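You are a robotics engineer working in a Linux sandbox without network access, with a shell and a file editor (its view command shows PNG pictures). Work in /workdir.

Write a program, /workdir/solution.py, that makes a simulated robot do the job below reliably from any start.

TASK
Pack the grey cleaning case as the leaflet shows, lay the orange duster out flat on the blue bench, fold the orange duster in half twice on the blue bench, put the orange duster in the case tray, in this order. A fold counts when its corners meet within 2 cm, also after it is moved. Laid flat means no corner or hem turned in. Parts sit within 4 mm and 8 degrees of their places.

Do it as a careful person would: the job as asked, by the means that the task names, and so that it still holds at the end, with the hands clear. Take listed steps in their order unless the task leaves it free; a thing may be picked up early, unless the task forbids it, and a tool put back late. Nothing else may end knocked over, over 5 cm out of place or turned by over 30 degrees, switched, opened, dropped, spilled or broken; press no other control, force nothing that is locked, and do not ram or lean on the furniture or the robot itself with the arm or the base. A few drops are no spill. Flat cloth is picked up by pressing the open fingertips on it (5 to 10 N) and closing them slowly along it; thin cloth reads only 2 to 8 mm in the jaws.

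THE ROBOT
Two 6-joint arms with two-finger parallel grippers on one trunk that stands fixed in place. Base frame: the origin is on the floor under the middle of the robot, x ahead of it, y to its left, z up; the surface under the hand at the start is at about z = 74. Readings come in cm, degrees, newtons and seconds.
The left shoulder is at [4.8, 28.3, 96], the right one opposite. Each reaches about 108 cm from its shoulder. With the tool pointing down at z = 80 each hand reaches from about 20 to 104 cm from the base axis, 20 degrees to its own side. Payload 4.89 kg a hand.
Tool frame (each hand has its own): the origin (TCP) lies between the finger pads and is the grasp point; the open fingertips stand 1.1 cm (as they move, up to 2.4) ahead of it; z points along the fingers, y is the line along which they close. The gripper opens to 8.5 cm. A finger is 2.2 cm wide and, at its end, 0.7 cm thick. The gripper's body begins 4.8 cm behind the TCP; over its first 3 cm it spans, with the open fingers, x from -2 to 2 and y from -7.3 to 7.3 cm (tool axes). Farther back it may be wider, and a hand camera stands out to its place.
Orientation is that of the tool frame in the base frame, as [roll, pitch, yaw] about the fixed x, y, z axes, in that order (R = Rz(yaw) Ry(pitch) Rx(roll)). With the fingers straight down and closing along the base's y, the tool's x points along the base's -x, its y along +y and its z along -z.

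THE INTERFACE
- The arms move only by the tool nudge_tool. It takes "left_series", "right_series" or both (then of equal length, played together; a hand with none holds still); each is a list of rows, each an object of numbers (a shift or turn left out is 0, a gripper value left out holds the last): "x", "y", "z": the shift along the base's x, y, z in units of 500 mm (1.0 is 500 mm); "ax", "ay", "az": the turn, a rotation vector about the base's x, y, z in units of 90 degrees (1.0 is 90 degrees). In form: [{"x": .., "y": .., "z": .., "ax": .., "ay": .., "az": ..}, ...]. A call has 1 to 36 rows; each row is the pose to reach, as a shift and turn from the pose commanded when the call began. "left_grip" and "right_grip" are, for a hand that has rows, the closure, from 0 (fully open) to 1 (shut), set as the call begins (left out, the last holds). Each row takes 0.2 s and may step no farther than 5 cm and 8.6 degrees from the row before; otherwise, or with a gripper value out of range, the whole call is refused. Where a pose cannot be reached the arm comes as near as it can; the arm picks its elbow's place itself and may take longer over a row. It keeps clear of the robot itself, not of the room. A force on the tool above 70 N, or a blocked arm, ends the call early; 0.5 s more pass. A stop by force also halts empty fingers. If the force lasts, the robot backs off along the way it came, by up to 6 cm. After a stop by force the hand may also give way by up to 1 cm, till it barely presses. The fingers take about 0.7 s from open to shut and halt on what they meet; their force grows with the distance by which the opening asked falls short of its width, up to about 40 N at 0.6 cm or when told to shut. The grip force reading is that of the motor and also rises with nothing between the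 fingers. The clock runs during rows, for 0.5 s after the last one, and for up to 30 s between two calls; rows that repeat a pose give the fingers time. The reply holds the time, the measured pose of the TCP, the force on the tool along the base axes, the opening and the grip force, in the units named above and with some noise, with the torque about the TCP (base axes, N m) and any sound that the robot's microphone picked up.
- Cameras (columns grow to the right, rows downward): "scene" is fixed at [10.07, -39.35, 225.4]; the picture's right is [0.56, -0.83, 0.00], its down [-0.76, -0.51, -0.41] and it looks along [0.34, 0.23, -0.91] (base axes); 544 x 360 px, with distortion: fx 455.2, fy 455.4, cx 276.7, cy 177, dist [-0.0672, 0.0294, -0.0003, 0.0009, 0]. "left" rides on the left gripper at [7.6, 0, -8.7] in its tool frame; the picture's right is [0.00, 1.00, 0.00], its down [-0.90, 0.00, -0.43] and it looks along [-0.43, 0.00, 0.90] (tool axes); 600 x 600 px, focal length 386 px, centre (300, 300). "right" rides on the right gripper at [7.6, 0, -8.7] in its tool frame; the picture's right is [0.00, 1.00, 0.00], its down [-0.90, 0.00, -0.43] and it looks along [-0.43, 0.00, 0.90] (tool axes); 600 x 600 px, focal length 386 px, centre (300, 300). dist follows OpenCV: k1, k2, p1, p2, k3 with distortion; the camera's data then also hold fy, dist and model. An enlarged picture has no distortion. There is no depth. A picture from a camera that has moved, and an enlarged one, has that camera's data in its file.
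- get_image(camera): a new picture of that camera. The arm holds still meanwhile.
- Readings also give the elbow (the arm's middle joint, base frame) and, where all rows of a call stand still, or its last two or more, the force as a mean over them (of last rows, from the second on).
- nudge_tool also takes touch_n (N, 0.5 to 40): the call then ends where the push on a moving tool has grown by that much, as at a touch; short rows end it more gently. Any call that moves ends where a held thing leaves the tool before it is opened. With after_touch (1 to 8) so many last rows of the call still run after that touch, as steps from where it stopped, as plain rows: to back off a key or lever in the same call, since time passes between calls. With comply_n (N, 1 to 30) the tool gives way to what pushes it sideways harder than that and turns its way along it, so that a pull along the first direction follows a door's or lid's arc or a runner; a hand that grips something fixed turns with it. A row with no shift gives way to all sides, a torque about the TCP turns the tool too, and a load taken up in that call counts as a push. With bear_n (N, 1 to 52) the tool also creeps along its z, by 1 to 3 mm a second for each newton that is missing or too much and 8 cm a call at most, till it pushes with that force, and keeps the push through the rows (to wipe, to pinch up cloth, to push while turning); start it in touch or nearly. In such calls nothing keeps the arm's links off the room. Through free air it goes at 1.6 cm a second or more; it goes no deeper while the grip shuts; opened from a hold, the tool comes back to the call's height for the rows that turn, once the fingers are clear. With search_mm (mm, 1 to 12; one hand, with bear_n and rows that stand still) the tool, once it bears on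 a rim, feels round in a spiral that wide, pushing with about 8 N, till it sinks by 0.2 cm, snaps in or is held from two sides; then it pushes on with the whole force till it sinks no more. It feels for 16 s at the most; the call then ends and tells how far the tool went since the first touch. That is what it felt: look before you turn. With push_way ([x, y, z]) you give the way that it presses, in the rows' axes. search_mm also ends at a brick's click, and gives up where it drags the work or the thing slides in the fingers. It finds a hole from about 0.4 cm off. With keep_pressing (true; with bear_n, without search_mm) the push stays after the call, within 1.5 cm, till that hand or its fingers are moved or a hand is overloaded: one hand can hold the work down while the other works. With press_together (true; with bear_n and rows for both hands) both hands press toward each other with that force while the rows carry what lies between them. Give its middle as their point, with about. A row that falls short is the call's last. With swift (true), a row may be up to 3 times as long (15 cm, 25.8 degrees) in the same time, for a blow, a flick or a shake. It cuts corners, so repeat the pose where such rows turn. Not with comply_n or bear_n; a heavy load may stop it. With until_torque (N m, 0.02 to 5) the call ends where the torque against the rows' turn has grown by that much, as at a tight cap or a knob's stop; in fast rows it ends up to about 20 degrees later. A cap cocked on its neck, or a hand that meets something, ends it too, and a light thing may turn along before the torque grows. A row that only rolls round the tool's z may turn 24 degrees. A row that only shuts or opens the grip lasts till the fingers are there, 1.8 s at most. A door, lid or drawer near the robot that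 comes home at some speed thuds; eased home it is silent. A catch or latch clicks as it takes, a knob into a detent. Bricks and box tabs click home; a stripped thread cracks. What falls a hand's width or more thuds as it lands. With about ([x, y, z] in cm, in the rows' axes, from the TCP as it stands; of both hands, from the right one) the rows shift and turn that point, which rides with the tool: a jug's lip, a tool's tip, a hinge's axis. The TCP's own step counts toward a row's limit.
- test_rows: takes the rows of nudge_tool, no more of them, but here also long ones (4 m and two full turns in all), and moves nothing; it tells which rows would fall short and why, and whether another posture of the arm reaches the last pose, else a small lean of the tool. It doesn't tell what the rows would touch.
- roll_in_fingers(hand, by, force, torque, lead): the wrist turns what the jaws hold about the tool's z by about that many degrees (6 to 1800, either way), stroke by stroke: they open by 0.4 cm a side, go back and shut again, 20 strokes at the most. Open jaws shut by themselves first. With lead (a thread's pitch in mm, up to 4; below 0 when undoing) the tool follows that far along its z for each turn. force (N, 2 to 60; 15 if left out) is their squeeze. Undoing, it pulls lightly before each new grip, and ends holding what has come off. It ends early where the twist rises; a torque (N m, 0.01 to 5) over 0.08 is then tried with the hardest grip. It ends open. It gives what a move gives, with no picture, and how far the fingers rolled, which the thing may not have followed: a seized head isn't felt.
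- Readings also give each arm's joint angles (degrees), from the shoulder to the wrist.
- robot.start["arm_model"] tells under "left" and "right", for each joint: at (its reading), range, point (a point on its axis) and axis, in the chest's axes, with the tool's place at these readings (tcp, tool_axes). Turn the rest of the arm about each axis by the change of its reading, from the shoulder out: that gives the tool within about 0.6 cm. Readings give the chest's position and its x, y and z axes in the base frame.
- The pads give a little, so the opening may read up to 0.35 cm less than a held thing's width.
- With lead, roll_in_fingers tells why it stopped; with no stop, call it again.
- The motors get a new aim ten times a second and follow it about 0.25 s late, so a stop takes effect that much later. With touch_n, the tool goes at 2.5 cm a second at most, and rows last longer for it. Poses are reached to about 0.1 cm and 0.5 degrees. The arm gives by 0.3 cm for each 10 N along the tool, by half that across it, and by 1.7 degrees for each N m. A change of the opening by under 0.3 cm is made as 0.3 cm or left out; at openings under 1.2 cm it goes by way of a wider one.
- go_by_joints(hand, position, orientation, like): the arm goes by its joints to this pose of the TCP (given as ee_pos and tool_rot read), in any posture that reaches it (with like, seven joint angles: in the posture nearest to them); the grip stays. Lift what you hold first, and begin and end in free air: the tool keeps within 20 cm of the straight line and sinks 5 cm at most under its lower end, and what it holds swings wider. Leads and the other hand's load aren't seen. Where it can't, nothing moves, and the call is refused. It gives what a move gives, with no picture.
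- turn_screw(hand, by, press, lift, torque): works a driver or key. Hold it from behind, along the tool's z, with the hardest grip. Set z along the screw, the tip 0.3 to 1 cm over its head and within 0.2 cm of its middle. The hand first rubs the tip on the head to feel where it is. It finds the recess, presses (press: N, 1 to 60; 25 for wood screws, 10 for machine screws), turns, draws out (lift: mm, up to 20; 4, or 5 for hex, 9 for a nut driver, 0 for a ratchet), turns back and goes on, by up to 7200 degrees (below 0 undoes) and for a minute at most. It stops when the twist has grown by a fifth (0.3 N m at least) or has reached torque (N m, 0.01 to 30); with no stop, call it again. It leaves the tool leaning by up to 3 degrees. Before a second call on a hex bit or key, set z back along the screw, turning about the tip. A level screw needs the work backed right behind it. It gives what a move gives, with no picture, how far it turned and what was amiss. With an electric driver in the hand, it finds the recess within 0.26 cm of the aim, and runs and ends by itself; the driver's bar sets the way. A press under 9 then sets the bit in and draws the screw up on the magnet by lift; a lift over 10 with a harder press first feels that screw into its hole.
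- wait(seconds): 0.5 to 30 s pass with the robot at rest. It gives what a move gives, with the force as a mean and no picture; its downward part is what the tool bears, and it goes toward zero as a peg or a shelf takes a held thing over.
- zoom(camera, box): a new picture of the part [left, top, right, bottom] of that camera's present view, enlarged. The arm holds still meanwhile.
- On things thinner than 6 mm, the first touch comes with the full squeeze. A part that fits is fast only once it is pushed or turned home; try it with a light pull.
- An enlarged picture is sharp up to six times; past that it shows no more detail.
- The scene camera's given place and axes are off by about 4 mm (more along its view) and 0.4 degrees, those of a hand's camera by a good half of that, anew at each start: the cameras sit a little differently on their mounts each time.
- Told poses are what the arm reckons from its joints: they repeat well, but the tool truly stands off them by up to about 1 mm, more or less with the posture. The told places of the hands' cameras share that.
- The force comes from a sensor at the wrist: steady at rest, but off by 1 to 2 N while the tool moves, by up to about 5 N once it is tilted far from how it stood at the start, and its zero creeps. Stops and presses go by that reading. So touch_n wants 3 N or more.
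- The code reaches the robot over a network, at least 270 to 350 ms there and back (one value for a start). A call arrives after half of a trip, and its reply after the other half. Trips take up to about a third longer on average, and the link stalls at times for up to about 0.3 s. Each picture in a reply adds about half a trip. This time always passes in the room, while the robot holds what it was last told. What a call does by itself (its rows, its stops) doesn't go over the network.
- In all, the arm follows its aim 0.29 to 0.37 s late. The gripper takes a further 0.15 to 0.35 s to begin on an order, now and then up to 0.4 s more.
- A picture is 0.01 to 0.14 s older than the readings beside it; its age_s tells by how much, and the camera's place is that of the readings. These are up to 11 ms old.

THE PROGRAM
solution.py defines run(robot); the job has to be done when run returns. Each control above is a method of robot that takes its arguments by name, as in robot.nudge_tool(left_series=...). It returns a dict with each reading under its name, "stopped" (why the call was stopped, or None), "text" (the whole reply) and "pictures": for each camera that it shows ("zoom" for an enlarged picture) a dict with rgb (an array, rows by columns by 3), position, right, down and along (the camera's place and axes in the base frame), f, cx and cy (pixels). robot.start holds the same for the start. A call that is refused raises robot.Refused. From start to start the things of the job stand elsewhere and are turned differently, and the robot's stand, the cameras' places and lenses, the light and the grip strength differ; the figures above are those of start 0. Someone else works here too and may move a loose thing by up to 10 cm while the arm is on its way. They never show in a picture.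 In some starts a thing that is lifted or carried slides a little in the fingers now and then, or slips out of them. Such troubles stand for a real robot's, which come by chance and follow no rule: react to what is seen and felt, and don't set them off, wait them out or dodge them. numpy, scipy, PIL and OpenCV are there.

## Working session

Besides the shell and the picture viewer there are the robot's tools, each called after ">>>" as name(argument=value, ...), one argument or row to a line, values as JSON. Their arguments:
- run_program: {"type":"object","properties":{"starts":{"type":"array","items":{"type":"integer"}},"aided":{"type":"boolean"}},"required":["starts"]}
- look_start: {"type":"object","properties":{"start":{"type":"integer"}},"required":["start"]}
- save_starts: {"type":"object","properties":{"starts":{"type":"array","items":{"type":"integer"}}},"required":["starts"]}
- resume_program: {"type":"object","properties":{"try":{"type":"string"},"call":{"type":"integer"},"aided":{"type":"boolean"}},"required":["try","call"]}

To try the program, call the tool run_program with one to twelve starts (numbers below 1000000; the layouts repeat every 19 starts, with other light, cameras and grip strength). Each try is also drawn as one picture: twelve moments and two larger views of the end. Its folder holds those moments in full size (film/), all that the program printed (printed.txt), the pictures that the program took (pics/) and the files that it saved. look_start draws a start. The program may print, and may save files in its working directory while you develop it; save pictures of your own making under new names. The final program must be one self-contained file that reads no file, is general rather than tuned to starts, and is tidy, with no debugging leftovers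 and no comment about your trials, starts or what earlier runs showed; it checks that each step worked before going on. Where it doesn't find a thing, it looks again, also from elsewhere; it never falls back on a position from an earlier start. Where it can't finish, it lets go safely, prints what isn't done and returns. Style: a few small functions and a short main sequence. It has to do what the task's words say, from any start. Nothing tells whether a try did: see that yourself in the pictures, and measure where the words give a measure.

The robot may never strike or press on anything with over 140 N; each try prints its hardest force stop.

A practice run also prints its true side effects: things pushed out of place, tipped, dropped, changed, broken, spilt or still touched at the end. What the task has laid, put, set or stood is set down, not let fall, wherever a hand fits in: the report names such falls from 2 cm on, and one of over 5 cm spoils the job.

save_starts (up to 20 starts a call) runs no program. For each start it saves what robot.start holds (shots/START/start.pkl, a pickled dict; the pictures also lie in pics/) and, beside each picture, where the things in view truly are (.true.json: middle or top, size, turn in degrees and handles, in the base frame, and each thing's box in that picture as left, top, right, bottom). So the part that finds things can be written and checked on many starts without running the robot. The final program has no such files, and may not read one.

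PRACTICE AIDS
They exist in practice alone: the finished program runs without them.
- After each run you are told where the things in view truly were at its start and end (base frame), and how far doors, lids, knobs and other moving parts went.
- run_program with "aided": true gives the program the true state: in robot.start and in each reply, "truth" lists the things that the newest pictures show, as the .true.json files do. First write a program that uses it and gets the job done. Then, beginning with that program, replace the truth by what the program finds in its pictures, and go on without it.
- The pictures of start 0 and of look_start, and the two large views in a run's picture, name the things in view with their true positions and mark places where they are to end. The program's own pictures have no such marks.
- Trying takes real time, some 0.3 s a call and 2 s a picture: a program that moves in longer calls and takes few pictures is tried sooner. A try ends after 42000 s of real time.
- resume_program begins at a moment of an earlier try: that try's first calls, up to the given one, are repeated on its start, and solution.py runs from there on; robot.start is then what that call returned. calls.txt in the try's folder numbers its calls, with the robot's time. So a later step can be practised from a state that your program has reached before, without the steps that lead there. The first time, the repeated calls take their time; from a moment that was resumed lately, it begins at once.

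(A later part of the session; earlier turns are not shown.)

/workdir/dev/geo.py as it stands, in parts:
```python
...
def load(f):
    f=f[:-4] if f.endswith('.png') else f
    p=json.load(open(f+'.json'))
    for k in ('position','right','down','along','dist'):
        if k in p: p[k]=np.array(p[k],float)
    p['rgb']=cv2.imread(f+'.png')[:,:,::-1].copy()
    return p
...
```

```bash
cd /workdir/dev; cat p4_fold.py; cat devlog.py; cat x3.py; cat x4.py; cat mk.sh; cat /tmp/fl.sh /tmp/pics.sh
```

```text
# ---------------------------------------------------------------- folding

OPT = dict(lean=10, gap=4.0, drag=7, force=4, tilt=35, roll=25)


def tilted(rotation, toward, degrees):
    """The tool's rotation with its fingers swung toward this level direction."""
    return Rotation.from_rotvec(degrees * np.cross(toward, UP), degrees=True) * rotation


def lower_corner(rig, hand, direction):
    """The duster's farthest point on the bench in this direction, as the hand's camera shows it."""
    view = rig.look(hand)
    rows, columns = np.nonzero(largest(cv2.morphologyEx((view.colours == ORANGE).astype(np.uint8), cv2.MORPH_OPEN, np.ones((3, 3)))))
    points = view.on_level(np.stack([columns, rows], axis=1), BENCH_Z + 0.2)
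    return points[np.argmax(points @ direction)]


def iron(rig, flaps, gap, extra):
    """Press on the cloth and open the fingers so that one stays and the other draws the pinched ridge out."""
    press(rig, flaps, OPT["force"])
    log("pressed", [(np.round(fingertips(rig, h), 1).tolist(), rig.state[h + "_force"][2]) for h in flaps])
    rig.play({hand: [(rig.position(hand) + share * (gap / 2 + extra) * flap, rig.rotation(hand)) for share in (0.4, 0.8, 1, 1)]
              for hand, flap in flaps.items()}, dict.fromkeys(flaps, gap), bear_n=OPT["force"])
    rig.move({hand: [(rig.position(hand) + 10 * UP, rig.rotation(hand))] for hand in flaps})


def fold(rig, case, duster, toward, way):
    """Hang the duster from its end that faces `toward`, lay its lower half down and the held half over it."""
    ends = sorted(duster.corners[np.argsort(-duster.corners @ toward)[:2]], key=lambda corner: -corner[1])
    across = unit(ends[0] - ends[1])
    outward = np.cross(across, UP) * np.sign(np.cross(across, UP) @ toward)
    wide = OPT["grip"] == "hem"
    grips = {}
    for hand, corner in zip(HANDS, ends):
        sideways = SIDE[hand] * across
        grips[hand] = ((corner - OPT["inset"] * sideways - OPT["side"] * outward, tool(bearing(-outward))) if wide else
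                       (corner - OPT["inset"] * outward - OPT["side"] * sideways, tool(bearing(-sideways), OPT["lean"])))
    change = turn("z", wrap(bearing(way) - bearing(outward)))
    across = change.apply(across)
    pinch(rig, case, grips, OPT["gap"])
    width = norm(fingertips(rig, "left") - fingertips(rig, "right")) + OPT["stretch"]

    def held_at(points):
        return {hand: [(point + SIDE[hand] * width / 2 * across, change * rotation) for point in points]
                for hand, (_, rotation) in grips.items()}

    end, hang = work_spot(case) + 2 * way, DUSTER_SIDE - (1.5 if wide else 5.5)
    half = hang - DUSTER_SIDE / 2
    turning = end - (half + 3.5) * way + (half - 0.5) * UP
    route = [turning + (15 + OPT["drag"] + 3) * way + 17 * UP, turning + (15 + OPT["drag"] - 2) * way + 12 * UP, turning, turning, end - 6.5 * way + 6.5 * UP]
    carry_cloth(rig, {hand: [(fingertips(rig, hand) - outward * 6 + 12 * UP, rotation)] + held_at(route)[hand] for hand, (spot, rotation) in grips.items()}, speed=18, settle=2)
    corners = [lower_corner(rig, hand, way + SIDE[hand] * across) for hand in HANDS]
    log("lower corners", np.round(corners, 1)[:, :2].tolist(), "ahead of plan", np.round((np.mean(corners, axis=0) - end) @ way - OPT["land"], 1), "width", round(width, 1), round(norm(corners[0] - corners[1]), 1), [rig.state[h + "_force"][1] for h in HANDS]); cloth_truth()
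    across = unit(corners[0] - corners[1])
    end = at(np.mean(corners, axis=0), BENCH_Z) - OPT["land"] * unit(way - (way @ across) * across)
    flaps = {hand: SIDE[hand] * across if wide else way for hand in HANDS}
    steps = (((across, OPT["roll"]), 4.2, 4.2), ((across, OPT["roll"]), 1, 4.2), ((-across, OPT["roll"]), 1, 4.2), ((-across, OPT["roll"]), 1, 1), ((way, 0), 0.7, 0.7)) if wide else (
        ((way, OPT["tilt"]), 4, 4), ((way, OPT["tilt"]), 1.2, 1.2), ((way, 0), 0.9, 0.9))
    carry_cloth(rig, {hand: [(point + step[1 + index] * UP, tilted(rotation, *step[0])) for step in steps]
                      for index, (hand, [(point, rotation)]) in enumerate(held_at([end]).items())}, speed=10, settle=1)
    rig.look("left"); rig.look("right"); cloth_truth()
    iron(rig, flaps, OPT["gap"] + 0.4, OPT["extra"])
    rig.look("left"); rig.look("right")


def stow(rig, case, duster, stack):
    """Take the folded duster by its four corners and lay it in the tray."""
    index = np.argmax(duster.corners @ stack)
    corner = duster.corners[index]
    flap, sideways = (unit(corner - duster.corners[(index + step) % 4]) for step in (-1, 1))
    change = wrap(case[2] - 90 - bearing(flap))
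    spot, yaw = corner - OPT["stow_inset"] * flap - OPT["stow_side"] * sideways, case[2] - change
    pinch(rig, case, {"right": (spot, tool(yaw))}, OPT["stow_gap"])
    way, flap = heading(case[2] - 45), heading(case[2] - 90)
    end = in_case(case, [TRAY_MIDDLE + 7 - OPT["stow_side"], -2.5, TRAY_FLOOR + 0.4])
    route = lay_route(end, way, 13, 3)
    carry_cloth(rig, {"right": [(spot - 4 * unit(stack) + 16 * UP, tool(yaw))] + [(point, tilted(tool(yaw + change), flap, 30)) for point in route] + [(route[-1], tool(yaw + change))]}, speed=14)
    rig.look("right"); fold_truth(way); log("gap", rig.gap("right"))
    let_go(rig, ["right"], OPT["stow_gap"])

# ---- development only
import time as _time, json as _json
np.set_printoptions(suppress=True, linewidth=200)
_LOG = {"robot": None, "clock": 0, "truth": {}, "t0": _time.time(), "n": 0, "file": None}
def log(*a):
    if _LOG["file"] is None: _LOG["file"] = open("log.txt", "w")
    print(f"[{_LOG['clock']:.0f}s #{_LOG['n']} r{_time.time()-_LOG['t0']:.0f}]", *a, file=_LOG["file"], flush=True)
def truth(name): return _LOG["truth"].get(name)
class Spy:
    def __init__(s, robot):
        s._r = robot; s.start = robot.start; s.Refused = robot.Refused; s._note(robot.start)
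    def _note(s, r):
        _LOG["clock"] = r.get("clock", _LOG["clock"])
        for t in r.get("truth", []): _LOG["truth"][t["name"]] = t
        if r.get("truth"):
            with open("truth.jsonl", "a") as f: f.write(_json.dumps([_LOG["n"], r["truth"]]) + "\n")
        if r.get("stopped") and "as much as was asked" not in r["stopped"]: log("STOP", r["stopped"].split(";")[0][:200])
        if "text" in r and _LOG["n"]:
            with open("texts.txt", "a") as f: f.write(f"#{_LOG['n']} " + r["text"] + "\n")
        return r
    def __getattr__(s, name):
        f = getattr(s._r, name)
        def call(**kw):
            _LOG["n"] += 1
            return s._note(f(**kw))
        return call

def cloth_truth():
    t = truth("orange duster")
    if t:
        c = np.array(t["own_corners"])
        log("  true", c.tolist(), "open", t["lies_open"], "top", t["top_z"], "sides", np.round(norm(c - np.roll(c, 1, 0)), 1), np.round(norm(c[:2] - c[2:]), 1))
        return c

def resumed(robot, mount=None):
    spy = Spy(robot)
    start = dict(robot.start)
    start["pictures"] = {h: spy.get_image(camera=h)["pictures"][h] for h in HANDS}
    spy.start = start
    rig = Rig(spy)
    if mount is not None: rig.mount["right"] = np.array(mount)
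    return rig

def fold_truth(way):
    """true corner mismatches as (along way, across, up)"""
    t = truth("orange duster")
    if not t: return
    c = np.array(t["own_corners"]); R = np.array([way, np.cross(UP, way), UP])
    pairs = [(i, j) for i in range(4) for j in range(i) if norm(c[i] - c[j]) < 8]
    log("  MISS", [(np.round(R @ (c[i] - c[j]) * np.sign(c[i][2] - c[j][2] + 1e-6), 1).tolist(), round(float(norm(c[i] - c[j])), 1)) for i, j in pairs], "top", t["top_z"])


def run(robot):
    rig = resumed(robot, [0.08, -0.011, -0.168, 0.229, 0.14, 0.066]); case = np.array([58.33, -33.54, 0])
    duster = see_duster(rig, case, work_spot(case))
    OPT.update(grip="hem", inset=4.3, side=1.5, land=1.6, extra=0.7, stretch=0.5)
    fold(rig, case, duster, heading(180), heading(200))
    duster = see_duster(rig, case, work_spot(case), 32); fold_truth(heading(200))
    OPT.update(grip="square", inset=4.3, side=1.8, land=4.8, extra=0, stretch=0, stow_inset=5.8, stow_side=2.5, stow_gap=6.5)
    fold(rig, case, duster, heading(110), heading(180))
    duster = see_duster(rig, case, work_spot(case), 25); fold_truth(heading(180))
    stow(rig, case, duster, heading(225))
    duster = see_duster(rig, case, in_case(case, [TRAY_MIDDLE, 0, TRAY_FLOOR]), 25); fold_truth(heading(-45))

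def run(robot):
    rig = resumed(robot, [0.08, -0.011, -0.168, 0.229, 0.14, 0.066]); case = np.array([58.33, -33.54, 0])
    # (hem side, lateral inset, (depth of inner pad, gap, tilt) for left and right)
    for n, lat, tests in ((-1, 1.2, ((2.0, 3.0, 2), (3.0, 4.0, 2))), (1, 7.0, ((1.5, 3.0, 2), (2.5, 3.5, 0))), (-1, 7.0, ((2.2, 2.0, 0), (2.5, 3.5, 4))), (1, 1.2, ((2.8, 2.5, 0), (3.5, 3.2, 0)))):
        duster = see_duster(rig, case, work_spot(case))
        way = heading(0 if n > 0 else 180)
        ends = sorted(duster.corners[np.argsort(-duster.corners @ way)[:2]], key=lambda c: -c[1])
        across = unit(ends[0] - ends[1]); out = np.cross(across, UP) * n
        routes = {}
        for hand, end, (depth, gap, tilt) in zip(HANDS, ends, tests):
            line = end - lat * SIDE[hand] * across
            near = duster.outline[(abs((duster.outline - line) @ across) < 0.8) & (abs((duster.outline - line) @ out) < 3)]
            edge = line + np.max((near - line) @ out) * out
            r = tilted(tool(bearing(-SIDE[hand] * across), 5), -out, tilt)
            spot = edge - (depth - gap / 2) * out
            routes[hand] = [(spot + z * UP - r.apply([0, 0, tip_length(gap)]), r) for z in (20, 8, 0.8)]
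        rig.move(routes, gaps={h: t[1] for h, t in zip(HANDS, tests)}, settle=1)
        press(rig, HANDS, 8)
        rig.grip(dict.fromkeys(HANDS, 0), rows=3, bear_n=8)
        g0 = [(rig.gap(h), rig.state[h + "_gripper_force"]) for h in HANDS]
        weak = [h for h in HANDS if rig.state[f"{h}_gripper_force"] < 20 and rig.gap(h) > 0.04]
        if weak:
            rig.grip({h: rig.gap(h) + 0.35 for h in weak}); rig.grip(dict.fromkeys(weak, 0))
        rig.move({h: [(rig.position(h) + 5 * UP - 2 * out, rig.rotation(h))] for h in HANDS}, settle=1)
        log("TEST", n, lat, tests, g0, [(rig.gap(h), rig.state[h + "_gripper_force"]) for h in HANDS]); 
        for h in HANDS: rig.look(h, [200, 230, 400, 430])
        cloth_truth(); log("tips", [np.round(fingertips(rig, h), 1).tolist() for h in HANDS])
        rig.move({h: [(rig.position(h) - 4.3 * UP + 1.5 * out, rig.rotation(h))] for h in HANDS}, settle=1)
        let_go(rig, HANDS)
    see_duster(rig, case, work_spot(case))
#!/bin/bash
cd /workdir/dev; cat p0_core.py p1_see.py p2_pack.py p3_cloth.py p4_fold.py devlog.py "$@" > ../solution.py; python3 -m py_compile ../solution.py && wc -l ../solution.py
#!/bin/bash
sed -n '/\] duster /,$p' /workdir/runs/$1/log.txt | sed -E 's/ r[0-9]+\]/]/; s/(duster.*) corners \[\[.*/\1/; s/^\[[0-9]+s (#[0-9]+)\]/\1/; s/ sides \[[^]]*\] \[[^]]*\]$//' | tr -d "'," | cut -c1-${2:-230}
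#!/bin/bash
# pics.sh run cols size [first] : montage of the try's pictures
cd /workdir; python3 dev/mont.py a $2 $3 $(ls runs/$1/pics/*.png | sed -n "${4:-1},${5:-\$}p")
```

```bash
cd /workdir/dev; cat p1_see.py
```

```text
# ---------------------------------------------------------------- the parts and the case

# sections: (from, to, radius, colours) up from the foot; mark: its telling colour and that colour's height;
# socket: its place along the row; hole: the socket's half widths; hold: the fingertips' height on it.
Part = namedtuple("Part", "name sections mark socket hole hold")
CAN, TUBE, JAR, BRUSH, BOTTLE, VIAL = PARTS = (
    Part("contact cleaner can", ((0, 9.1, 2.25, (RED,)), (9.1, 9.55, 2.2, (WHITE,)), (9.55, 12.45, 2.05, (RED,))),
         (RED, 8.0), 9.65, (2.35, 2.35), 7.5),
    Part("swab tube", ((0, 7.6, 1.25, (GREEN,)), (7.6, 8.8, 1.36, (WHITE,))),
         (GREEN, 3.8), 5.05, (1.35, 1.35), 6.2),
    Part("polish jar", ((0, 4.2, 2.0, (YELLOW,)), (4.2, 5.5, 2.08, (DARK, WHITE))),
         (YELLOW, 2.1), 0.7, (2.1, 2.1), 3.5),
    Part("dusting brush", ((0, 8.5, 0.65, (DARK,)), (8.5, 10.05, 0.6, (WHITE, DARK)), (10.05, 12.2, 0.5, (YELLOW,))),
         (YELLOW, 11.1), -3.3, (0.7, 0.9), 7.0),
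    Part("spirit bottle", ((0, 5.7, 1.7, (WHITE,)), (5.7, 8.2, 0.9, (BLUE,))),
         (BLUE, 7.3), -6.9, (1.8, 1.8), 3.7),
    Part("dial oil vial", ((0, 5.1, 0.85, (BROWN, DARK, ORANGE)), (5.1, 7.8, 0.63, (DARK,))),
         (BROWN, 4.2), -10.6, (0.94, 0.94), 3.6),
)
CASE_SIZE, TRAY_SIZE = np.array([28.0, 25.0]), np.array([20.0, 24.2])
CASE_TOP, SOCKET_FLOOR, TRAY_FLOOR = BENCH_Z + 3.6, BENCH_Z + 0.55, BENCH_Z + 0.4
SOCKET_ROW, TRAY_MIDDLE = 10.3, -3.6

# Where a part is: the middle of its foot and the direction to its cap.
Place = namedtuple("Place", "foot axis")


def length(part):
    return part.sections[-1][1]


def radius(part):
    return 0.8 if part is BRUSH else max(section[2] for section in part.sections)


def stands(place):
    return place.axis[2] > 0.7


def middle(part, place):
    return place.foot + place.axis * length(part) / 2


def either_way(part, place):
    """The place, and for a lying part also the same place end for end."""
    return [place] if stands(place) else [place, Place(place.foot + place.axis * length(part), -place.axis)]


def solids(part, place, extra=0.0):
    """The rim points of each of the part's sections."""
    first = unit(np.cross(place.axis, [0.1, 0.2, 0.3]))
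    rim = ring(24)[:, :2] @ np.array([first, np.cross(place.axis, first)])
    return [np.concatenate([place.foot + level * place.axis + (size + extra) * rim
                            for level in (low - extra, high + extra)]) for low, high, size, _ in part.sections]


def colour_worth(colours):
    """What each colour counts where a section of these colours should show."""
    worth = np.zeros(GREY + 1)
    worth[[BENCH, GREY]] = -0.4, 0.2 if DARK in colours else -0.6
    worth[list(colours)] = 1
    return worth


def likeness(view, part, place):
    """How well the picture shows the part there (up to 1), and how much of it is in view."""
    bodies = solids(part, place)
    outline = view.pixels(np.concatenate(bodies))
    halo = max(int(0.35 * view.focal / norm(view.position - place.foot)), 5)
    low = np.maximum(outline.min(axis=0) - halo - 1, 0).astype(int)
    high = np.minimum(outline.max(axis=0) + halo + 2, view.colours.shape[::-1]).astype(int)
    if (high - low < 3).any():
        return 0.0, 0.0
    seen = view.colours[low[1]:high[1], low[0]:high[0]]
    drawn = np.zeros_like(seen)
    level = (view.position - place.foot) @ place.axis
    for index in np.argsort([-abs(level - (section[0] + section[1]) / 2) for section in part.sections]):
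        view.fill(drawn, bodies[index], index + 2, low)
    fringe, around = (cv2.dilate(drawn, np.ones((2 * size + 1,) * 2, np.uint8)) > 0 for size in (1, halo))
    drawn[around & ~fringe] = 1
    counts = np.bincount((drawn * 11 + seen).ravel(), minlength=55).reshape(5, 11)[1:len(bodies) + 2]
    counts[:, UNSEEN] = 0
    areas = counts.sum(axis=1) + 1e-6
    right = np.array([row @ colour_worth(section[3]) for row, section in zip(counts[1:], part.sections)])
    weights = areas[1:] ** 0.5
    alone = counts[0, [BENCH, GREY]].sum() / areas[0]
    score = (right / areas[1:]) @ weights / weights.sum() * (0.15 + 0.85 * alone)
    return score, min(areas[1:].sum() / cv2.contourArea(cv2.convexHull(outline.astype(np.float32))), 1.0)


def joint_likeness(views, part, place):
    scores, shares = np.transpose([likeness(view, part, place) for view in views])
    return scores @ shares / max(shares.sum(), 0.7)


def best_likeness(views, part, place):
    """The joint likeness, allowing each camera to be off by a few millimetres."""
    shifts = [Place(place.foot + [x, y, 0], place.axis) for x, y in product((-0.3, -0.15, 0, 0.15, 0.3), repeat=2)]
    scores, shares = np.transpose([max(likeness(view, part, shifted) for shifted in shifts) for view in views])
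    return scores @ shares / max(shares.sum(), 0.7)


def fit_part(views, part, place, halvings, free=False):
    """Move a guessed place over the bench, or `free` in space, till it fits best; returns score and place."""
    centre = middle(part, place)

    def placed(values):
        axis = Rotation.from_rotvec(values[3:], degrees=True).apply(place.axis)
        return Place(centre + values[:3] - axis * length(part) / 2, axis)

    steps = [0.6, 0.6, 0.6 * free, 8 * free, 8 * free, 0 if stands(place) else 6]
    best, values = climb(lambda trial: joint_likeness(views, part, placed(trial)), np.zeros(6), steps, halvings)
    return best, placed(values)


def guesses(view, part, floor):
    """For each patch of the part's telling colour, a list of standing places and one of lying places."""
    colour, level = part.mark
    blur = 0.3 * radius(part) * view.focal / (view.position[2] - floor)
    patch = cv2.GaussianBlur((view.colours == colour).astype(np.float32), (0, 0), blur) > 0.25
    for pixel in cv2.connectedComponentsWithStats(patch.astype(np.uint8))[3][1:]:
        yield [Place(at(view.on_level(pixel, floor + level + more), floor), UP) for more in (-1.5, 0, 1.5)]
        yield [Place(view.on_level(pixel, floor + radius(part)) - axis * level, axis) for axis in ring(36)]


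def find_part(views, part, allowed, free=False):
    """The part's best fit (score, place) in these pictures; `allowed` tells where its middle may be."""
    fits = []
    for view, floor in product(views, (BENCH_Z, CASE_TOP)[:1 + free]):
        groups = [[place for place in group if allowed(middle(part, place))] for group in guesses(view, part, floor)]
        for group in list(filter(None, groups))[:24]:
            fits.append(fit_part(views, part, max(group, key=lambda place: likeness(view, part, place)[0]), 1))
    places = [fit_part(views, part, place, 3, free)[1]
              for _, rough in sorted(fits, key=lambda fit: -fit[0])[:3] for place in either_way(part, rough)]
    score, place = max(((best_likeness(views, part, place), place) for place in places),
                       key=lambda fit: fit[0], default=(0, None))
    log(f"find {part.name} {score:.2f}", place and np.round([*middle(part, place), *place.axis], 1))
    return score, place


def blank_out(view, part, place):
    """Hide a known part, so that it is not taken for another."""
    for body in solids(part, place, 0.3):
        view.fill(view.colours, body, UNSEEN)


def in_case(case, points):
    """Base-frame places of points given from the case's middle; case is (x, y, yaw)."""
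    return turn("z", case[2]).apply(points) + at(case, 0)


def over_case(case, points, size=CASE_SIZE, centre=0.0):
    """Whether the points lie over the case, or over another rectangle of it."""
    local = (np.asarray(points)[..., :2] - case[:2]) @ turn("z", case[2]).as_matrix()[:2, :2]
    return (abs(local - [centre, 0]) < size / 2).all(axis=-1)


def seat(case, part):
    """The part's place in its socket."""
    return Place(in_case(case, [SOCKET_ROW, part.socket, SOCKET_FLOOR]), UP)


def shows_seated(view, case, part):
    """Whether the part's telling colour shows above its socket."""
    colour, level = part.mark
    level = max(level, CASE_TOP - SOCKET_FLOOR + 0.6)
    size = next(size for _, high, size, _ in part.sections if high > level)
    flank = seat(case, part).foot + level * UP + 0.9 * size * ring(24)
    share = np.mean(view.sample(view.colours, flank + [[[0, 0, -0.3]], [[0, 0, 0]], [[0, 0, 0.3]]]) == colour)
    log(f"seated {part.name} {share:.2f}")
    return share > 0.08


def socket_rims(parts):
    """Points on the sockets' rims, from the case's middle, and their outward directions."""
    points, outward = [], []
    for part in parts:
        if part is BRUSH:
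            normals = np.repeat(ring(4), 3, axis=0)
            offsets = normals * [*part.hole, 0] + np.cross(UP, normals) * np.tile([-0.35, 0, 0.35], 4)[:, None]
        else:
            normals = ring(40)
            offsets = normals * part.hole[0]
        points.append(offsets + [SOCKET_ROW, part.socket, CASE_TOP])
        outward.append(normals)
    return np.concatenate(points), np.concatenate(outward)


def rim_contrast(view, case, parts, width):
    """How much lighter the case is just outside the sockets' rims than just inside."""
    points, outward = socket_rims(parts)
    outer, inner = (view.sample(view.grey, in_case(case, points + sign * width * outward), 1) for sign in (1, -1))
    usable = (view.sample(view.colours, in_case(case, points + width * outward)) != UNSEEN) & (inner > 0)
    return float(np.mean(np.clip((outer - inner) / (outer + 5), -0.3, 0.3) * usable))


def rim_edges(view, case, parts):
    """Pixels at which the sockets' rims show, with the rim points they belong to."""
    points, outward = socket_rims(parts)
    steps = np.arange(-0.25, 0.251, 0.01)
    lines = in_case(case, (points[:, None] + steps[:, None] * outward[:, None]).reshape(-1, 3))
    lines = lines.reshape(len(points), -1, 3)
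    grey = view.sample(view.grey, lines, 1)
    rise = (grey[:, 10:] - grey[:, :-10]) / (grey[:, -8:].mean(axis=1, keepdims=True) + 5)
    peak = rise.max(axis=1, keepdims=True)
    weights = np.maximum(rise - 0.7 * peak, 0) + 1e-9
    offsets = weights @ steps[5:-5] / weights.sum(axis=1)
    good = (peak[:, 0] > 0.09) & (peak[:, 0] < 0.75) & (abs(offsets) < 0.17)
    good &= (view.sample(view.colours, lines) != UNSEEN).all(axis=1)
    return view.pixels(in_case(case, points + offsets[:, None] * outward))[good], points[good], outward[good]


def rim_errors(view, edges, case):
    pixels, points, outward = edges
    seen = view.on_level(pixels, CASE_TOP)
    return np.sum((seen - in_case(case, points)) * turn("z", case[2]).apply(outward), axis=1)


def fit_case(view, guess, parts, span=1.5):
    """The case's place from the rims of these parts' empty sockets, and the rims' contrast."""
    pivot = np.array([SOCKET_ROW, np.mean([part.socket for part in parts]), 0])
    start = in_case(guess, pivot)[:2]

    def placed(values):
        return np.array([*(values[:2] - turn("z", values[2]).apply(pivot)[:2]), values[2]])

    shifts = np.arange(-span, span + 0.01, 0.25)
    grid = [np.array([*start, guess[2]]) + (x, y, 0) for x, y in product(shifts, shifts)]
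    values = max(grid, key=lambda trial: rim_contrast(view, placed(trial), parts, 0.2))
    turning = 1.5 if len(parts) > 1 else 0
    for width in (0.2, 0.1):
        _, values = climb(lambda trial: rim_contrast(view, placed(trial), parts, width),
                          values, [width, width, turning], 2)
    for _ in range(2):
        edges = rim_edges(view, placed(values), parts)
        if len(edges[0]) < 8:
            return guess, 0.0
        values = least_squares(lambda trial: np.append(rim_errors(view, edges, placed(trial)),
                                                       0.03 * (trial[2] - guess[2])),
                               values, loss="soft_l1", f_scale=0.02).x
    return placed(values), rim_contrast(view, placed(values), parts, 0.1)


def calibrate(views, case):
    """The camera's true mounting and the case's place, from the sockets seen from several poses."""
    edges = [rim_edges(view, fit_case(view, case, PARTS)[0], PARTS) for view in views]

    def errors(values):
        for view in views:
            view.remount(values[:6])
        misses = np.concatenate([rim_errors(view, edge, values[6:]) for view, edge in zip(views, edges)])
        return np.append(0.05 * np.arctan(misses / 0.05), 0.25 * values[:6])

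    fit = least_squares(errors, [0] * 6 + [*case])
    log("calibration", np.round(fit.x, 3), np.std(fit.fun), np.mean(fit.fun), len(fit.fun))
    return fit.x[:6], fit.x[6:]


class Plan:
    """A grid of cells on a level plane, to lay pictures out as seen from above."""

    def __init__(self, low=(20, -85), high=(110, 80), cell=0.5):
        self.low, self.cell = np.array(low, float), cell
        self.cells = np.stack(np.meshgrid(*(np.arange(a, b, cell) for a, b in zip(low, high)), indexing="ij"), axis=-1)

    def points(self, z):
        return np.dstack([self.cells, np.full(self.cells.shape[:2], z)])

    def colours(self, views, z):
        return np.array([view.sample(view.colours, self.points(z)) for view in views])

    def value(self, image, points):
        index = np.clip(np.rint((np.asarray(points)[..., :2] - self.low) / self.cell), 0, np.array(image.shape) - 1)
        return image[tuple(np.moveaxis(index.astype(int), -1, 0))]

    def outline(self, points):
        """The cells inside the convex outline of these points."""
        index = np.rint((np.asarray(points)[:, :2] - self.low) / self.cell).astype(np.int32)
        return cv2.fillConvexPoly(np.zeros(self.cells.shape[:2], np.uint8), cv2.convexHull(index[:, ::-1].copy()), 1) > 0

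    def opened(self, mask, size):
        """The mask without what is narrower than size."""
        return cv2.morphologyEx(mask.astype(np.uint8), cv2.MORPH_OPEN, np.ones((int(size / self.cell) | 1,) * 2)) > 0

    def distance(self, mask):
        """How far each cell is from the mask."""
        return distance_transform_edt(~mask) * self.cell if mask.any() else np.full(mask.shape, 99.0)


def largest(mask):
    """The largest connected patch of the mask."""
    count, labels, stats, _ = cv2.connectedComponentsWithStats(mask.astype(np.uint8))
    return labels == 1 + np.argmax(stats[1:, cv2.CC_STAT_AREA]) if count > 1 else mask


def find_case(view):
    """The case's rough place from a picture that shows all of it, or None."""
    plan = Plan(cell=0.4)
    colours = plan.colours([view], CASE_TOP - 1)[0]
    offsets = Plan((-22, -22), (22.2, 22.2), plan.cell).cells
    fits = []
    for yaw in range(-40, 41, 2):
        inside, around = (over_case(np.array([0, 0, yaw]), offsets, CASE_SIZE + extra) for extra in (0.5, 4))
        seen, dark, seen_around, bare = (
            cv2.filter2D(mask.astype(np.float32), -1, zone / zone.sum()) for mask, zone in (
                (colours != UNSEEN, inside), (np.isin(colours, (DARK, GREY)), inside),
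                (colours != UNSEEN, around & ~inside), (colours == BENCH, around & ~inside)))
        merit = dark / np.maximum(seen, 0.85) * bare / np.maximum(seen_around, 0.7)
        fits.append((merit.max(), *plan.cells.reshape(-1, 2)[np.argmax(merit)], yaw))
    log("find case", np.round(max(fits), 2))
    return np.array(max(fits)[1:]) if max(fits)[0] > 0.55 else None


def mark_case(view, case):
    """Tell the case's plain grey from the darker things on it."""
    plain = (view.colours == DARK) & over_case(case, view.ground(CASE_TOP - 1), CASE_SIZE + 1)
    if plain.any():
        view.colours[plain & (view.grey > 0.68 * np.median(view.grey[plain]))] = GREY


class Survey:
    """The bench top, the loose parts on it and the room around them, from pictures taken high up."""

    def __init__(self, views, case, parts):
        self.plan = plan = Plan()
        self.case = case
        bare = (plan.colours(views, BENCH_Z) == BENCH).any(axis=0)
        top = plan.outline(plan.cells[largest(plan.opened(bare, 2.5)) | over_case(case, plan.cells, CASE_SIZE + 6)])
        self.inside = plan.distance(~top) - plan.distance(top)
        self.walls = over_case(case, plan.cells) & ~over_case(case, plan.cells, TRAY_SIZE - 0.6, TRAY_MIDDLE)
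        self.places = {part: seat(case, part) for part in PARTS if part not in parts}
        for view in views:
            self.tidy(view, None)
        for part in parts:
            score, place = find_part(views, part, lambda point: plan.value(self.inside, point) > -1.5)
            if score > 0.43:
                self.places[part] = place
                for view in views:
                    blank_out(view, part, place)
        covered = ~bare & (plan.colours(views, BENCH_Z) != UNSEEN).any(axis=0)
        self.taken = plan.opened(covered & (self.inside > 1) & ~over_case(case, plan.cells, CASE_SIZE + 4), 1.5)

    def tidy(self, view, wanted):
        """Hide in a picture the room beyond the bench, the duster and the known parts but the wanted one."""
        beyond = self.plan.value(self.inside, view.ground(BENCH_Z)) < 0.8
        view.colours[beyond & np.isin(view.colours, (DARK, BROWN, WHITE, ORANGE))] = UNSEEN
        kernel = np.ones((int(view.focal / (view.position[2] - BENCH_Z)) * 2 + 1,) * 2, np.uint8)
        duster = cv2.dilate(cv2.erode((view.colours == ORANGE).astype(np.uint8), kernel), kernel, iterations=2)
        view.colours[(duster > 0) & np.isin(view.colours, (ORANGE, BROWN))] = BENCH
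        mark_case(view, self.case)
        for part in self.places.keys() - {wanted}:
            blank_out(view, part, self.places[part])
        return view

    def footprint(self, part):
        return self.plan.outline(np.concatenate(solids(part, self.places[part])))

    def room(self, part, low=False):
        """How far each cell is from the things other than this part; `low` counts the case's walls too."""
        taken = self.taken | self.walls & low
        for other in self.places.keys() - {part}:
            taken |= self.footprint(other)
        return self.plan.distance(taken)
```

```bash
cd /workdir/dev; cat p2_pack.py; cat x2.py; cat main_pack.py
```

```text
# ---------------------------------------------------------------- packing

TRAVEL_Z = 91.0
LOOKOUT_Z = 116.0
HOVER = 2.7
YAW_RANGE = {"left": (-150, 110), "right": (-110, 150)}
# Lookouts of the left and the right hand, from the case's middle.
SURVEY_SPOTS = (((-8, 66), (-6, 18)), ((2, 46), (4, 4)), ((-18, 80), (-14, 34)), ((16, 74), (12, 36)))


def parked(hand, case):
    return (at([46, 50], LOOKOUT_Z) if hand == "left" else in_case(case, [-5, -3, LOOKOUT_Z])), tool()


def withdraw(rig):
    """Draw low hands back along their fingers, to above everything on the bench."""
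    for hand in HANDS:
        position, rotation = rig.pose(hand)
        if position[2] < TRAVEL_Z + 5:
            back = position - rotation.apply([0, 0, 9])
            rig.go(hand, (back, rotation), (at(back, max(back[2], TRAVEL_Z + 8)), rotation))


def locate_case(rig, empty):
    """Look for the case from above with the right hand; the sockets of these parts are empty."""
    for spot in ((48, -36), (58, -30), (44, -44), (54, -20)):
        rig.go("right", (at(spot, LOOKOUT_Z), tool()), settle=1)
        view = rig.look("right")
        case = find_case(view)
        if case is not None:
            return fit_case(view, case, empty)[0] if empty else case
    raise Failed("the case is not in sight")


def calibrate_on_case(rig, case):
    """Measure the right camera's mounting on the empty sockets; returns the case's refined place."""
    views = []
    for yaw, offset in ((-70, (0, -3, 20)), (0, (2, 0, 14)), (90, (0, 8, 22)), (90, (-6, 4, 12))):
        pose = in_case(case, np.add([SOCKET_ROW, 0, CASE_TOP], offset)), tool(case[2] + yaw)
        rig.go("right", pose, settle=1)
        views.append(rig.look_at("right", in_case(case, socket_rims(PARTS)[0]), 45))
    rig.mount["right"], case = calibrate(views, case)
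    return case


def survey(rig, case, parts, first):
    """Look over the bench with both hands, from more places until the first of the parts is found."""
    views = []
    withdraw(rig)
    for spots in np.roll(SURVEY_SPOTS, -first, axis=0):
        rig.move({hand: [(at(case[:2] + spot, LOOKOUT_Z), tool())] for hand, spot in zip(HANDS, spots)},
                 gaps=dict.fromkeys(HANDS, OPEN), settle=1)
        views += [rig.look(hand) for hand in HANDS]
        found = find_case(views[-1]) if spots[1][1] < 20 else None
        if found is not None and norm(found[:2] - case[:2]) > 2:
            case = locate_case(rig, parts)
        seen = Survey(deepcopy(views), case, parts)
        if parts[0] in seen.places:
            return seen
    raise Failed(f"the {parts[0].name} is not in sight")


def grasp_pose(part, place, yaw, along):
    """The tool pose that takes a standing part by its top, or a lying one `along` from its foot."""
    if stands(place):
        rotation, tips = swing(UP, place.axis) * tool(yaw), place.foot + part.hold * place.axis
    else:
        flat = bearing(place.axis)
        rotation = swing(heading(flat), place.axis) * tool(yaw + wrap(flat - yaw, 180))
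        tips = place.foot + along * place.axis + rotation.apply([0, 0, min(radius(part) - 0.25, 1.2)])
    return tips - rotation.apply([0, 0, tip_length(2 * radius(part))]), rotation


def overhead(part, place, yaw):
    """The tool pose that has the camera above the part, with all of it in view."""
    return at(middle(part, place) + (7.6 if stands(place) else 4.5) * heading(yaw), TRAVEL_Z), tool(yaw)


def choose_grasp(seen, hand, part, options):
    """Of these (yaw, along), the first within reach that leaves the fingers room, or None."""
    place, ranked = seen.places[part], []
    room = seen.room(part, low=not stands(place))
    for rank, (yaw, along) in enumerate(options):
        position, rotation = grasp_pose(part, place, yaw, along)
        span = radius(part) + np.array([0.8, 1.5, 3.0, 4.5])
        gaps = seen.plan.value(room, position + np.outer([span, -span], rotation.apply([0, 1, 0]))).reshape(2, 4)
        if (YAW_RANGE[hand][0] < yaw < YAW_RANGE[hand][1] and reaches(hand, position, rotation)
                and reaches(hand, *overhead(part, place, yaw)) and gaps[:, :2].min() > 0.6):
            ranked.append((min(gaps.min(), 3.0) - 0.02 * rank, yaw, along))
    return max(ranked)[1:] if ranked else None


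def free_spot(seen, part):
    """A clear spot on the bench near the case that both hands reach."""
    room = np.minimum(seen.room(part, low=True), seen.inside + 2) * ~over_case(seen.case, seen.plan.cells)
    spots = seen.plan.points(BENCH_Z)[::4, ::4].reshape(-1, 3)
    merit = np.minimum(room[::4, ::4].ravel(), 10) - 0.1 * norm(spots - in_case(seen.case, [0, 22, BENCH_Z]))
    return next(spot for spot in spots[np.argsort(-merit)]
                if all(reaches(hand, spot + 3 * UP, tool()) for hand in HANDS))


def holds_part(rig, hand):
    return hand in rig.held and 0.7 < rig.gap(hand) < 5


def hold(rig, hand, part, place):
    """Shut the fingers on a part at this place, and note how it sits in them."""
    rig.grip({hand: 0}, rows=2)
    position, rotation = rig.pose(hand)
    rig.held[hand] = Place(rotation.inv().apply(place.foot - position), rotation.inv().apply(place.axis))
    log("gripped", rig.gap(hand), rig.state[f"{hand}_gripper_force"])
    if not holds_part(rig, hand):
        raise Failed(f"the {hand} hand missed the {part.name}")


def held_place(rig, hand):
    position, rotation = rig.pose(hand)
    return Place(position + rotation.apply(rig.held[hand].foot), rotation.apply(rig.held[hand].axis))


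def with_foot_at(rig, hand, foot, rotation):
    """The tool pose that brings the held part's foot there."""
    return foot - rotation.apply(rig.held[hand].foot), rotation


def carry(rig, hand, part, *feet, rotation=None, **options):
    """Take the held part's foot through these points."""
    rotation = rig.rotation(hand) if rotation is None else rotation
    stopped = rig.go(hand, *(with_foot_at(rig, hand, foot, rotation) for foot in feet), **options)
    if not holds_part(rig, hand) or stopped and "touch_n" not in options:
        raise Failed(f"the {part.name} did not get where it was carried")


def low_way(seen, part, start, end):
    """Points for the held part's foot: close over the bench, around or else over what is in the way."""
    room, clearance = seen.room(part), 5.0 if stands(start) else 12.0
    aside, ways = unit(np.cross(UP, end - start.foot)), []
    count = int(norm(end - start.foot) / 8) + 1
    for detour in (0, 5, -5, 10, -10):
        via = (start.foot + end) / 2 + detour * aside
        way = np.concatenate([np.linspace(start.foot, via, count, endpoint=False), np.linspace(via, end, count + 1)])
        levels = np.where(over_case(seen.case, way, CASE_SIZE + 5), CASE_TOP + HOVER, BENCH_Z + HOVER)
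        levels[seen.plan.value(room, way) < clearance] = BENCH_Z + 11
        way[:, 2] = maximum_filter(levels, 3)
        cost = way[:, 2].mean() + 0.05 * abs(detour) + 9 * (detour != 0 and seen.plan.value(seen.inside, via) < 10)
        ways.append((cost, way))
    way = min(ways, key=lambda option: option[0])[1]
    way[:2, 2] = np.maximum(way[:2, 2], start.foot[2] + 1)
    return way


def transport(rig, hand, part, seen, feet, rotation):
    """Lift the held part and take its foot through these points."""
    way, first = low_way(seen, part, held_place(rig, hand), feet[0]), rig.rotation(hand)
    change = (rotation * DOWN.inv()).as_rotvec() - (first * DOWN.inv()).as_rotvec()
    turns = [Rotation.from_rotvec((first * DOWN.inv()).as_rotvec() + share * change) * DOWN
             for share in np.linspace(0, 1, len(way))]
    poses = [with_foot_at(rig, hand, *step) for step in [*zip(way, turns), *product(feet, [rotation])]]
    if rig.go(hand, *poses, settle=1) or not holds_part(rig, hand):
        raise Failed(f"the {part.name} did not get where it was carried")


def release(rig, hand, part):
    rig.grip({hand: 2 * radius(part) + 1.6}, rows=2)
    del rig.held[hand]
    rig.shift(hand, rig.rotation(hand).apply([0, 0, -10]))


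def set_down(rig, hand, part, seen):
    """Put the held part on a clear spot; a lying part ends with its top toward the right."""
    spot, axis = free_spot(seen, part), rig.held[hand].axis
    if axis[2] > -0.7:
        rotation = tool(90 * np.sign(axis[0]))
        spot = spot + radius(part) * UP - rotation.apply(axis) * length(part) / 2
    else:
        rotation = tool(30, 60) if part is BRUSH else tool()
    transport(rig, hand, part, seen, [spot + HOVER * UP], rotation)
    carry(rig, hand, part, spot - 0.8 * UP, touch_n=3.5)
    release(rig, hand, part)


def take(rig, hand, part, seen, grasp):
    """Look closely at the part and grip it where it rests."""
    place = seen.places[part]
    position, rotation = overhead(part, place, grasp[0])
    rig.move({hand: [(position + 10 * UP, rotation), (position, rotation)],
              OTHER[hand]: [parked(OTHER[hand], seen.case)] * 2}, settle=1)
    view = seen.tidy(rig.look_at(hand, np.concatenate(solids(part, place)), 45), part)
    (score, place), *reversed_fit = (fit_part([view], part, guess, 6) for guess in either_way(part, place))
    log(f"close look {part.name} {score:.2f}", np.round([*middle(part, place), bearing(place.axis)], 2), [round(f[0], 2) for f in reversed_fit])
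    if score < max([0.4] + [fit[0] for fit in reversed_fit]):
        raise Failed(f"the {part.name} is not where it was thought to be")
    position, rotation = grasp_pose(part, place, *grasp)
    depth = length(part) - part.hold if stands(place) else 2 * radius(part)
    clear = position - rotation.apply([0, 0, depth + 1])
    rig.go(hand, (at(clear, max(clear[2], TRAVEL_Z - 2)), rotation), (clear, rotation),
           gap=2 * radius(part) + 1.8, settle=2)
    if rig.go(hand, (position, rotation), touch_n=4) and norm(rig.position(hand) - position) > 0.9:
        raise Failed(f"something is in the way at the {part.name}")
    hold(rig, hand, part, place)
    if part is BRUSH and not stands(place) and rig.gap(hand) > 1.4:
        hold(rig, hand, part, Place(place.foot - 0.2 * UP, place.axis))


def inspect(rig, hand, part, seen):
    """Find the part's place in space from two close pictures, as it may lean or lie on something."""
    centre, views = middle(part, seen.places[part]), []
    rig.go(OTHER[hand], parked(OTHER[hand], seen.case))
    for offset in ([-10, 0, 7], [0, 8 * np.sign(-centre[1]), 7]):
        position, rotation = overhead(part, seen.places[part], 0)
        rig.go(hand, (position + offset, rotation), settle=1)
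        views.append(seen.tidy(rig.look(hand), part))
    score, place = find_part(views, part, lambda point: norm(point - centre) < 12, free=True)
    if score < 0.35:
        raise Failed(f"the {part.name} is no longer where it was")
    if place.axis[2] > 0.99 or abs(place.axis[2]) < 0.12:
        axis = UP if stands(place) else heading(bearing(place.axis))
        place = Place(middle(part, place) - axis * length(part) / 2, axis)
    seen.places[part] = place


def drag_clear(rig, hand, part, seen):
    """Draw a lying part away from what it lies against, with the fingertips on it."""
    place = seen.places[part]
    top = middle(part, place) + (radius(part) + tip_length(0)) * UP
    across = unit(np.cross(UP, place.axis))
    way = max((across, -across), key=lambda way: seen.plan.value(seen.room(part, low=True), top + 2.5 * way))
    rotation = tool(wrap(bearing(across), 180))
    rig.go(hand, (at(top, TRAVEL_Z + 4), rotation), (top + 2 * UP, rotation), gap=0)
    rig.go(hand, (top - UP, rotation), touch_n=3)
    rig.shift(hand, 4 * way, speed=4, bear_n=3)


def relay(rig, part, seen):
    """Move the part to where it can be taken better."""
    place = seen.places[part]
    if stands(place):
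        options = [(yaw, 0) for yaw in sorted(range(-90, 91, 15), key=abs)]
    else:
        options = [(wrap(bearing(place.axis) + flip), length(part) * share)
                   for share in (0.45, 0.3, 0.6, 0.15, 0.7) for flip in (0, 180)]
    for hand in HANDS:
        grasp = choose_grasp(seen, hand, part, options)
        if grasp:
            take(rig, hand, part, seen, grasp)
            return set_down(rig, hand, part, seen)
    if stands(place):
        raise Failed(f"the {part.name} is out of reach")
    drag_clear(rig, nearer_hand(middle(part, place)), part, seen)


def nearer_hand(point):
    return "left" if point[1] > 0 else "right"


def hand_over(rig, part, seen):
    """Pass a part that the left hand took lying to the right hand, which takes it by its top."""
    foot = free_spot(seen, part) + [0, 4, 11]
    transport(rig, "left", part, seen, [foot], tool(-90))
    axis, rotation = tool(90, 45).apply(-UP), tool(90, 45)
    rig.move({"left": [with_foot_at(rig, "left", foot, tool(-90, 45))],
              "right": [(foot + (length(part) + 8) * axis, rotation)]}, gaps={"right": 2 * radius(part) + 2.4})
    if not holds_part(rig, "left"):
        raise Failed(f"the {part.name} slipped out of the left hand")
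    place = held_place(rig, "left")
    position = place.foot + place.axis * (part.hold + tip_length(2 * radius(part)))
    rig.go("right", (position + (length(part) - part.hold + 1) * axis, rotation), settle=1)
    if rig.go("right", (position, rotation), touch_n=5):
        raise Failed(f"the {part.name} sits askew in the left hand")
    hold(rig, "right", part, place)
    release(rig, "left", part)
    foot = held_place(rig, "right").foot
    rig.move({"left": [parked("left", seen.case)], "right": [with_foot_at(rig, "right", foot, tool(90))]})


def lower_into_socket(rig, part, foot, rotation):
    """Lower the held part till it touches, and feel for the socket if it has stopped too high."""
    carry(rig, "right", part, at(foot, CASE_TOP + HOVER - 0.4), rotation=rotation, settle=1)
    carry(rig, "right", part, foot - 1.2 * UP, rotation=rotation, touch_n=4)
    log("lowered", part.name, np.round(held_place(rig, "right").foot - foot, 2), rig.state["right_force"])
    if held_place(rig, "right").foot[2] > SOCKET_FLOOR + 1.5:
        found = rig.grip({"right": 0}, rows=3, bear_n=8, search_mm=10)
        log("searched", np.round(held_place(rig, "right").foot - foot, 2))
        if not found or held_place(rig, "right").foot[2] > SOCKET_FLOOR + 2.5:
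            raise Failed(f"the {part.name} did not go into its socket")


def insert(rig, part, seen):
    """Carry the part over its socket, look again, seat it and see that it stands there."""
    yaw = 0 if part is BRUSH and rig.gap("right") > 1.4 else 90
    way = [(SOCKET_ROW - 7, 12), (SOCKET_ROW - 7, part.socket), (SOCKET_ROW, part.socket)]
    way = way[int(over_case(seen.case, held_place(rig, "right").foot)):]
    transport(rig, "right", part, seen, [in_case(seen.case, [*point, CASE_TOP + HOVER]) for point in way],
              tool(yaw + seen.case[2]))
    view = seen.tidy(rig.look("right"), part)
    blank_out(view, part, held_place(rig, "right"))
    case, contrast = fit_case(view, seen.case, PARTS[PARTS.index(part):][:3])
    log("case", np.round(case, 2), round(contrast, 2), truth("grey cleaning case") and truth("grey cleaning case")["centre"])
    if contrast > 0.1:
        seen.case = case
    foot = seat(seen.case, part).foot
    lower_into_socket(rig, part, foot, tool(yaw + seen.case[2]))
    release(rig, "right", part)
    rig.go("right", (at(foot - 12 * heading(seen.case[2]), TRAVEL_Z + 6), tool()), gap=OPEN, settle=1)
    if not shows_seated(rig.look("right"), seen.case, part):
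        raise Failed(f"the {part.name} does not stand in its socket")


def pack_part(rig, part, seen, careful):
    """One step toward packing the part; returns whether it is in."""
    if careful or over_case(seen.case, middle(part, seen.places[part]), CASE_SIZE + 4):
        inspect(rig, nearer_hand(seen.places[part].foot), part, seen)
    place = seen.places[part]
    if stands(place):
        hand, options = "right", [(yaw, 0) for yaw in sorted(range(-45, 140, 15), key=lambda yaw: abs(yaw - 85))]
    else:
        hand, options = "left", [(bearing(place.axis), along) for along in (2.5, 1.5, 3.5) if along < part.hold - 1.9]
    grasp = choose_grasp(seen, hand, part, options)
    log("grasp", hand, grasp)
    if grasp is None:
        relay(rig, part, seen)
        return False
    take(rig, hand, part, seen, grasp)
    if hand == "left":
        hand_over(rig, part, seen)
    insert(rig, part, seen)
    return True


def put_back(rig, part, seen):
    """After a failed step: set down the part, if a hand still holds it."""
    for hand in ("right", "left"):
        if holds_part(rig, hand):
            try:
                set_down(rig, hand, part, seen)
            except Failed:
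                pass
    rig.held.clear()


def pack(rig):
    """Put the parts in their sockets in the leaflet's order; returns the case's place."""
    case = calibrate_on_case(rig, locate_case(rig, PARTS))
    for index, part in enumerate(PARTS):
        failures = 0
        for _ in range(12):
            seen = survey(rig, case, PARTS[index:], failures // 2)
            try:
                packed = pack_part(rig, part, seen, failures % 3 == 2)
            except Failed as failure:
                log("FAILED:", failure, rig.gap("left"), rig.gap("right"))
                put_back(rig, part, seen)
                packed, failures = False, failures + 1
            case = seen.case
            if packed:
                break
        else:
            raise Failed(f"the {part.name} is not packed")
    return case

def run(robot):
    rig = Rig(Spy(robot))
    try:
        case = pack(rig)
        print("packed", _LOG["clock"], _LOG["n"], case.round(2))
        lay_flat(rig, case, at(case[:2] + [11, 63], BENCH_Z))
        print("flat", _LOG["clock"], _LOG["n"])
    except Failed as failure:
        print("not done:", failure)

def run(robot):
    rig = Rig(Spy(robot))
    try:
        pack(rig)
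        rig.go("right", (at(rig.position("right"), 110), tool()))
        print("packed", _LOG["clock"])
    except Failed as failure:
        print("not done:", failure)
```

```bash
cd /workdir; ls; ls shots | tr '\n' ' '; python3 - <<'E'
import json,glob,os
for s in range(19):
    fs=glob.glob(f'/workdir/shots/{s}/pics/*scene.true.json')
    if not fs: continue
    d=json.load(open(fs[0]))
    ts=d if isinstance(d,list) else d.get('things',d)
    o=[]
    for t in ts:
        if t['name'] in('grey cleaning case','blue bench','orange duster') or 'leaflet' in t['name']:
            o.append((t['name'][:9],[round(v) for v in (t.get('centre') or t.get('top') or t.get('middle'))[:2]], round(t.get('turn',t.get('yaw',0)) or 0), t.get('size') if 'bench' in t['name'] else ''))
    print(s,o)
print([t for t in ts if 'duster' in t['name'] or 'bench' in t['name']])
E
```

```text
__pycache__
dev
pics
runs
shots
solution.py
start0
view
0 1 10 11 12 13 14 15 16 17 18 2 3 4 5 6 7 8 9 0 [('orange du', [60, 21], 0, ''), ('blue benc', [70, -14], -90, [122.0, 68.0]), ('grey clea', [53, -44], -90, ''), ('leaflet', [88, -43], -101, '')]
1 [('orange du', [67, 31], 0, ''), ('blue benc', [70, 2], -90, [122.0, 68.0]), ('grey clea', [53, -29], -90, ''), ('leaflet', [87, -23], -72, '')]
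2 [('orange du', [67, 33], 0, ''), ('blue benc', [70, 2], -90, [122.0, 68.0]), ('grey clea', [53, -29], -90, ''), ('leaflet', [85, -33], -89, '')]
3 [('orange du', [70, 24], 0, ''), ('blue benc', [75, -4], -90, [122.0, 68.0]), ('grey clea', [58, -34], -90, ''), ('leaflet', [87, -39], -87, '')]
4 [('orange du', [66, 38], 0, ''), ('blue benc', [70, 2], -90, [122.0, 68.0]), ('grey clea', [53, -29], -90, ''), ('leaflet', [79, -28], -91, '')]
5 [('orange du', [73, 34], 0, ''), ('blue benc', [80, 2], -90, [122.0, 68.0]), ('grey clea', [63, -29], -90, ''), ('leaflet', [93, -30], -95, '')]
6 [('orange du', [80, 34], 0, ''), ('blue benc', [85, -4], -90, [122.0, 68.0]), ('grey clea', [68, -34], -90, '')]
7 [('orange du', [65, 30], 0, ''), ('blue benc', [75, -4], -90, [122.0, 68.0]), ('grey clea', [58, -34], -90, ''), ('leaflet', [88, -29], -94, '')]
8 [('orange du', [80, 23], 0, ''), ('blue benc', [85, -8], -90, [122.0, 68.0])]
9 [('orange du', [63, 23], 0, ''), ('blue benc', [65, -8], -90, [122.0, 68.0]), ('grey clea', [48, -39], -90, ''), ('leaflet', [79, -42], -78, '')]
10 [('orange du', [76, 39], 0, ''), ('blue benc', [80, 2], -90, [122.0, 68.0]), ('grey clea', [63, -29], -90, ''), ('leaflet', [92, -31], -100, '')]
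11 [('orange du', [76, 22], 0, ''), ('blue benc', [80, -14], -90, [122.0, 68.0]), ('grey clea', [63, -44], -90, ''), ('leaflet', [95, -39], -78, '')]
12 [('orange du', [66, 18], 0, ''), ('blue benc', [75, -8], -90, [122.0, 68.0]), ('grey clea', [58, -39], -90, '')]
13 [('orange du', [73, 19], 0, ''), ('blue benc', [75, -8], -90, [122.0, 68.0]), ('grey clea', [58, -39], -90, '')]
14 [('orange du', [73, 30], 0, ''), ('blue benc', [80, 2], -90, [122.0, 68.0]), ('grey clea', [63, -29], -90, '')]
15 [('orange du', [81, 23], 0, ''), ('blue benc', [85, -8], -90, [122.0, 68.0]), ('grey clea', [68, -39], -90, '')]
16 [('orange du', [64, 37], 0, ''), ('blue benc', [70, 2], -90, [122.0, 68.0]), ('grey clea', [53, -29], -90, ''), ('leaflet', [83, -28], -92, '')]
17 [('orange du', [68, 29], 0, ''), ('blue benc', [70, -4], -90, [122.0, 68.0]), ('grey clea', [53, -34], -90, ''), ('leaflet', [90, -29], -79, '')]
18 [('orange du', [63, 25], 0, ''), ('blue benc', [70, -8], -90, [122.0, 68.0]), ('grey clea', [53, -39], -90, ''), ('leaflet', [85, -38], -87, '')]
[{'name': 'orange duster', 'centre': [63.3, 24.7, 75.8], 'corners': [[58.1, 17.4, 74.1], [63.0, 14.6, 74.1], [70.9, 34.1, 75.4], [64.0, 36.2, 74.8]], 'top_z': 79.2, 'own_corners': [[58.3, 23.8, 74.1], [63.0, 14.6, 74.1], [57.4, 20.9, 77.7], [69.8, 35.4, 74.2]], 'lies_open': 0.22, 'box': [177, 208, 246, 254]}, {'name': 'blue bench', 'top': [69.8, -8.5, 74.0], 'size': [122.0, 68.0], 'yaw': -90.0}]
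```

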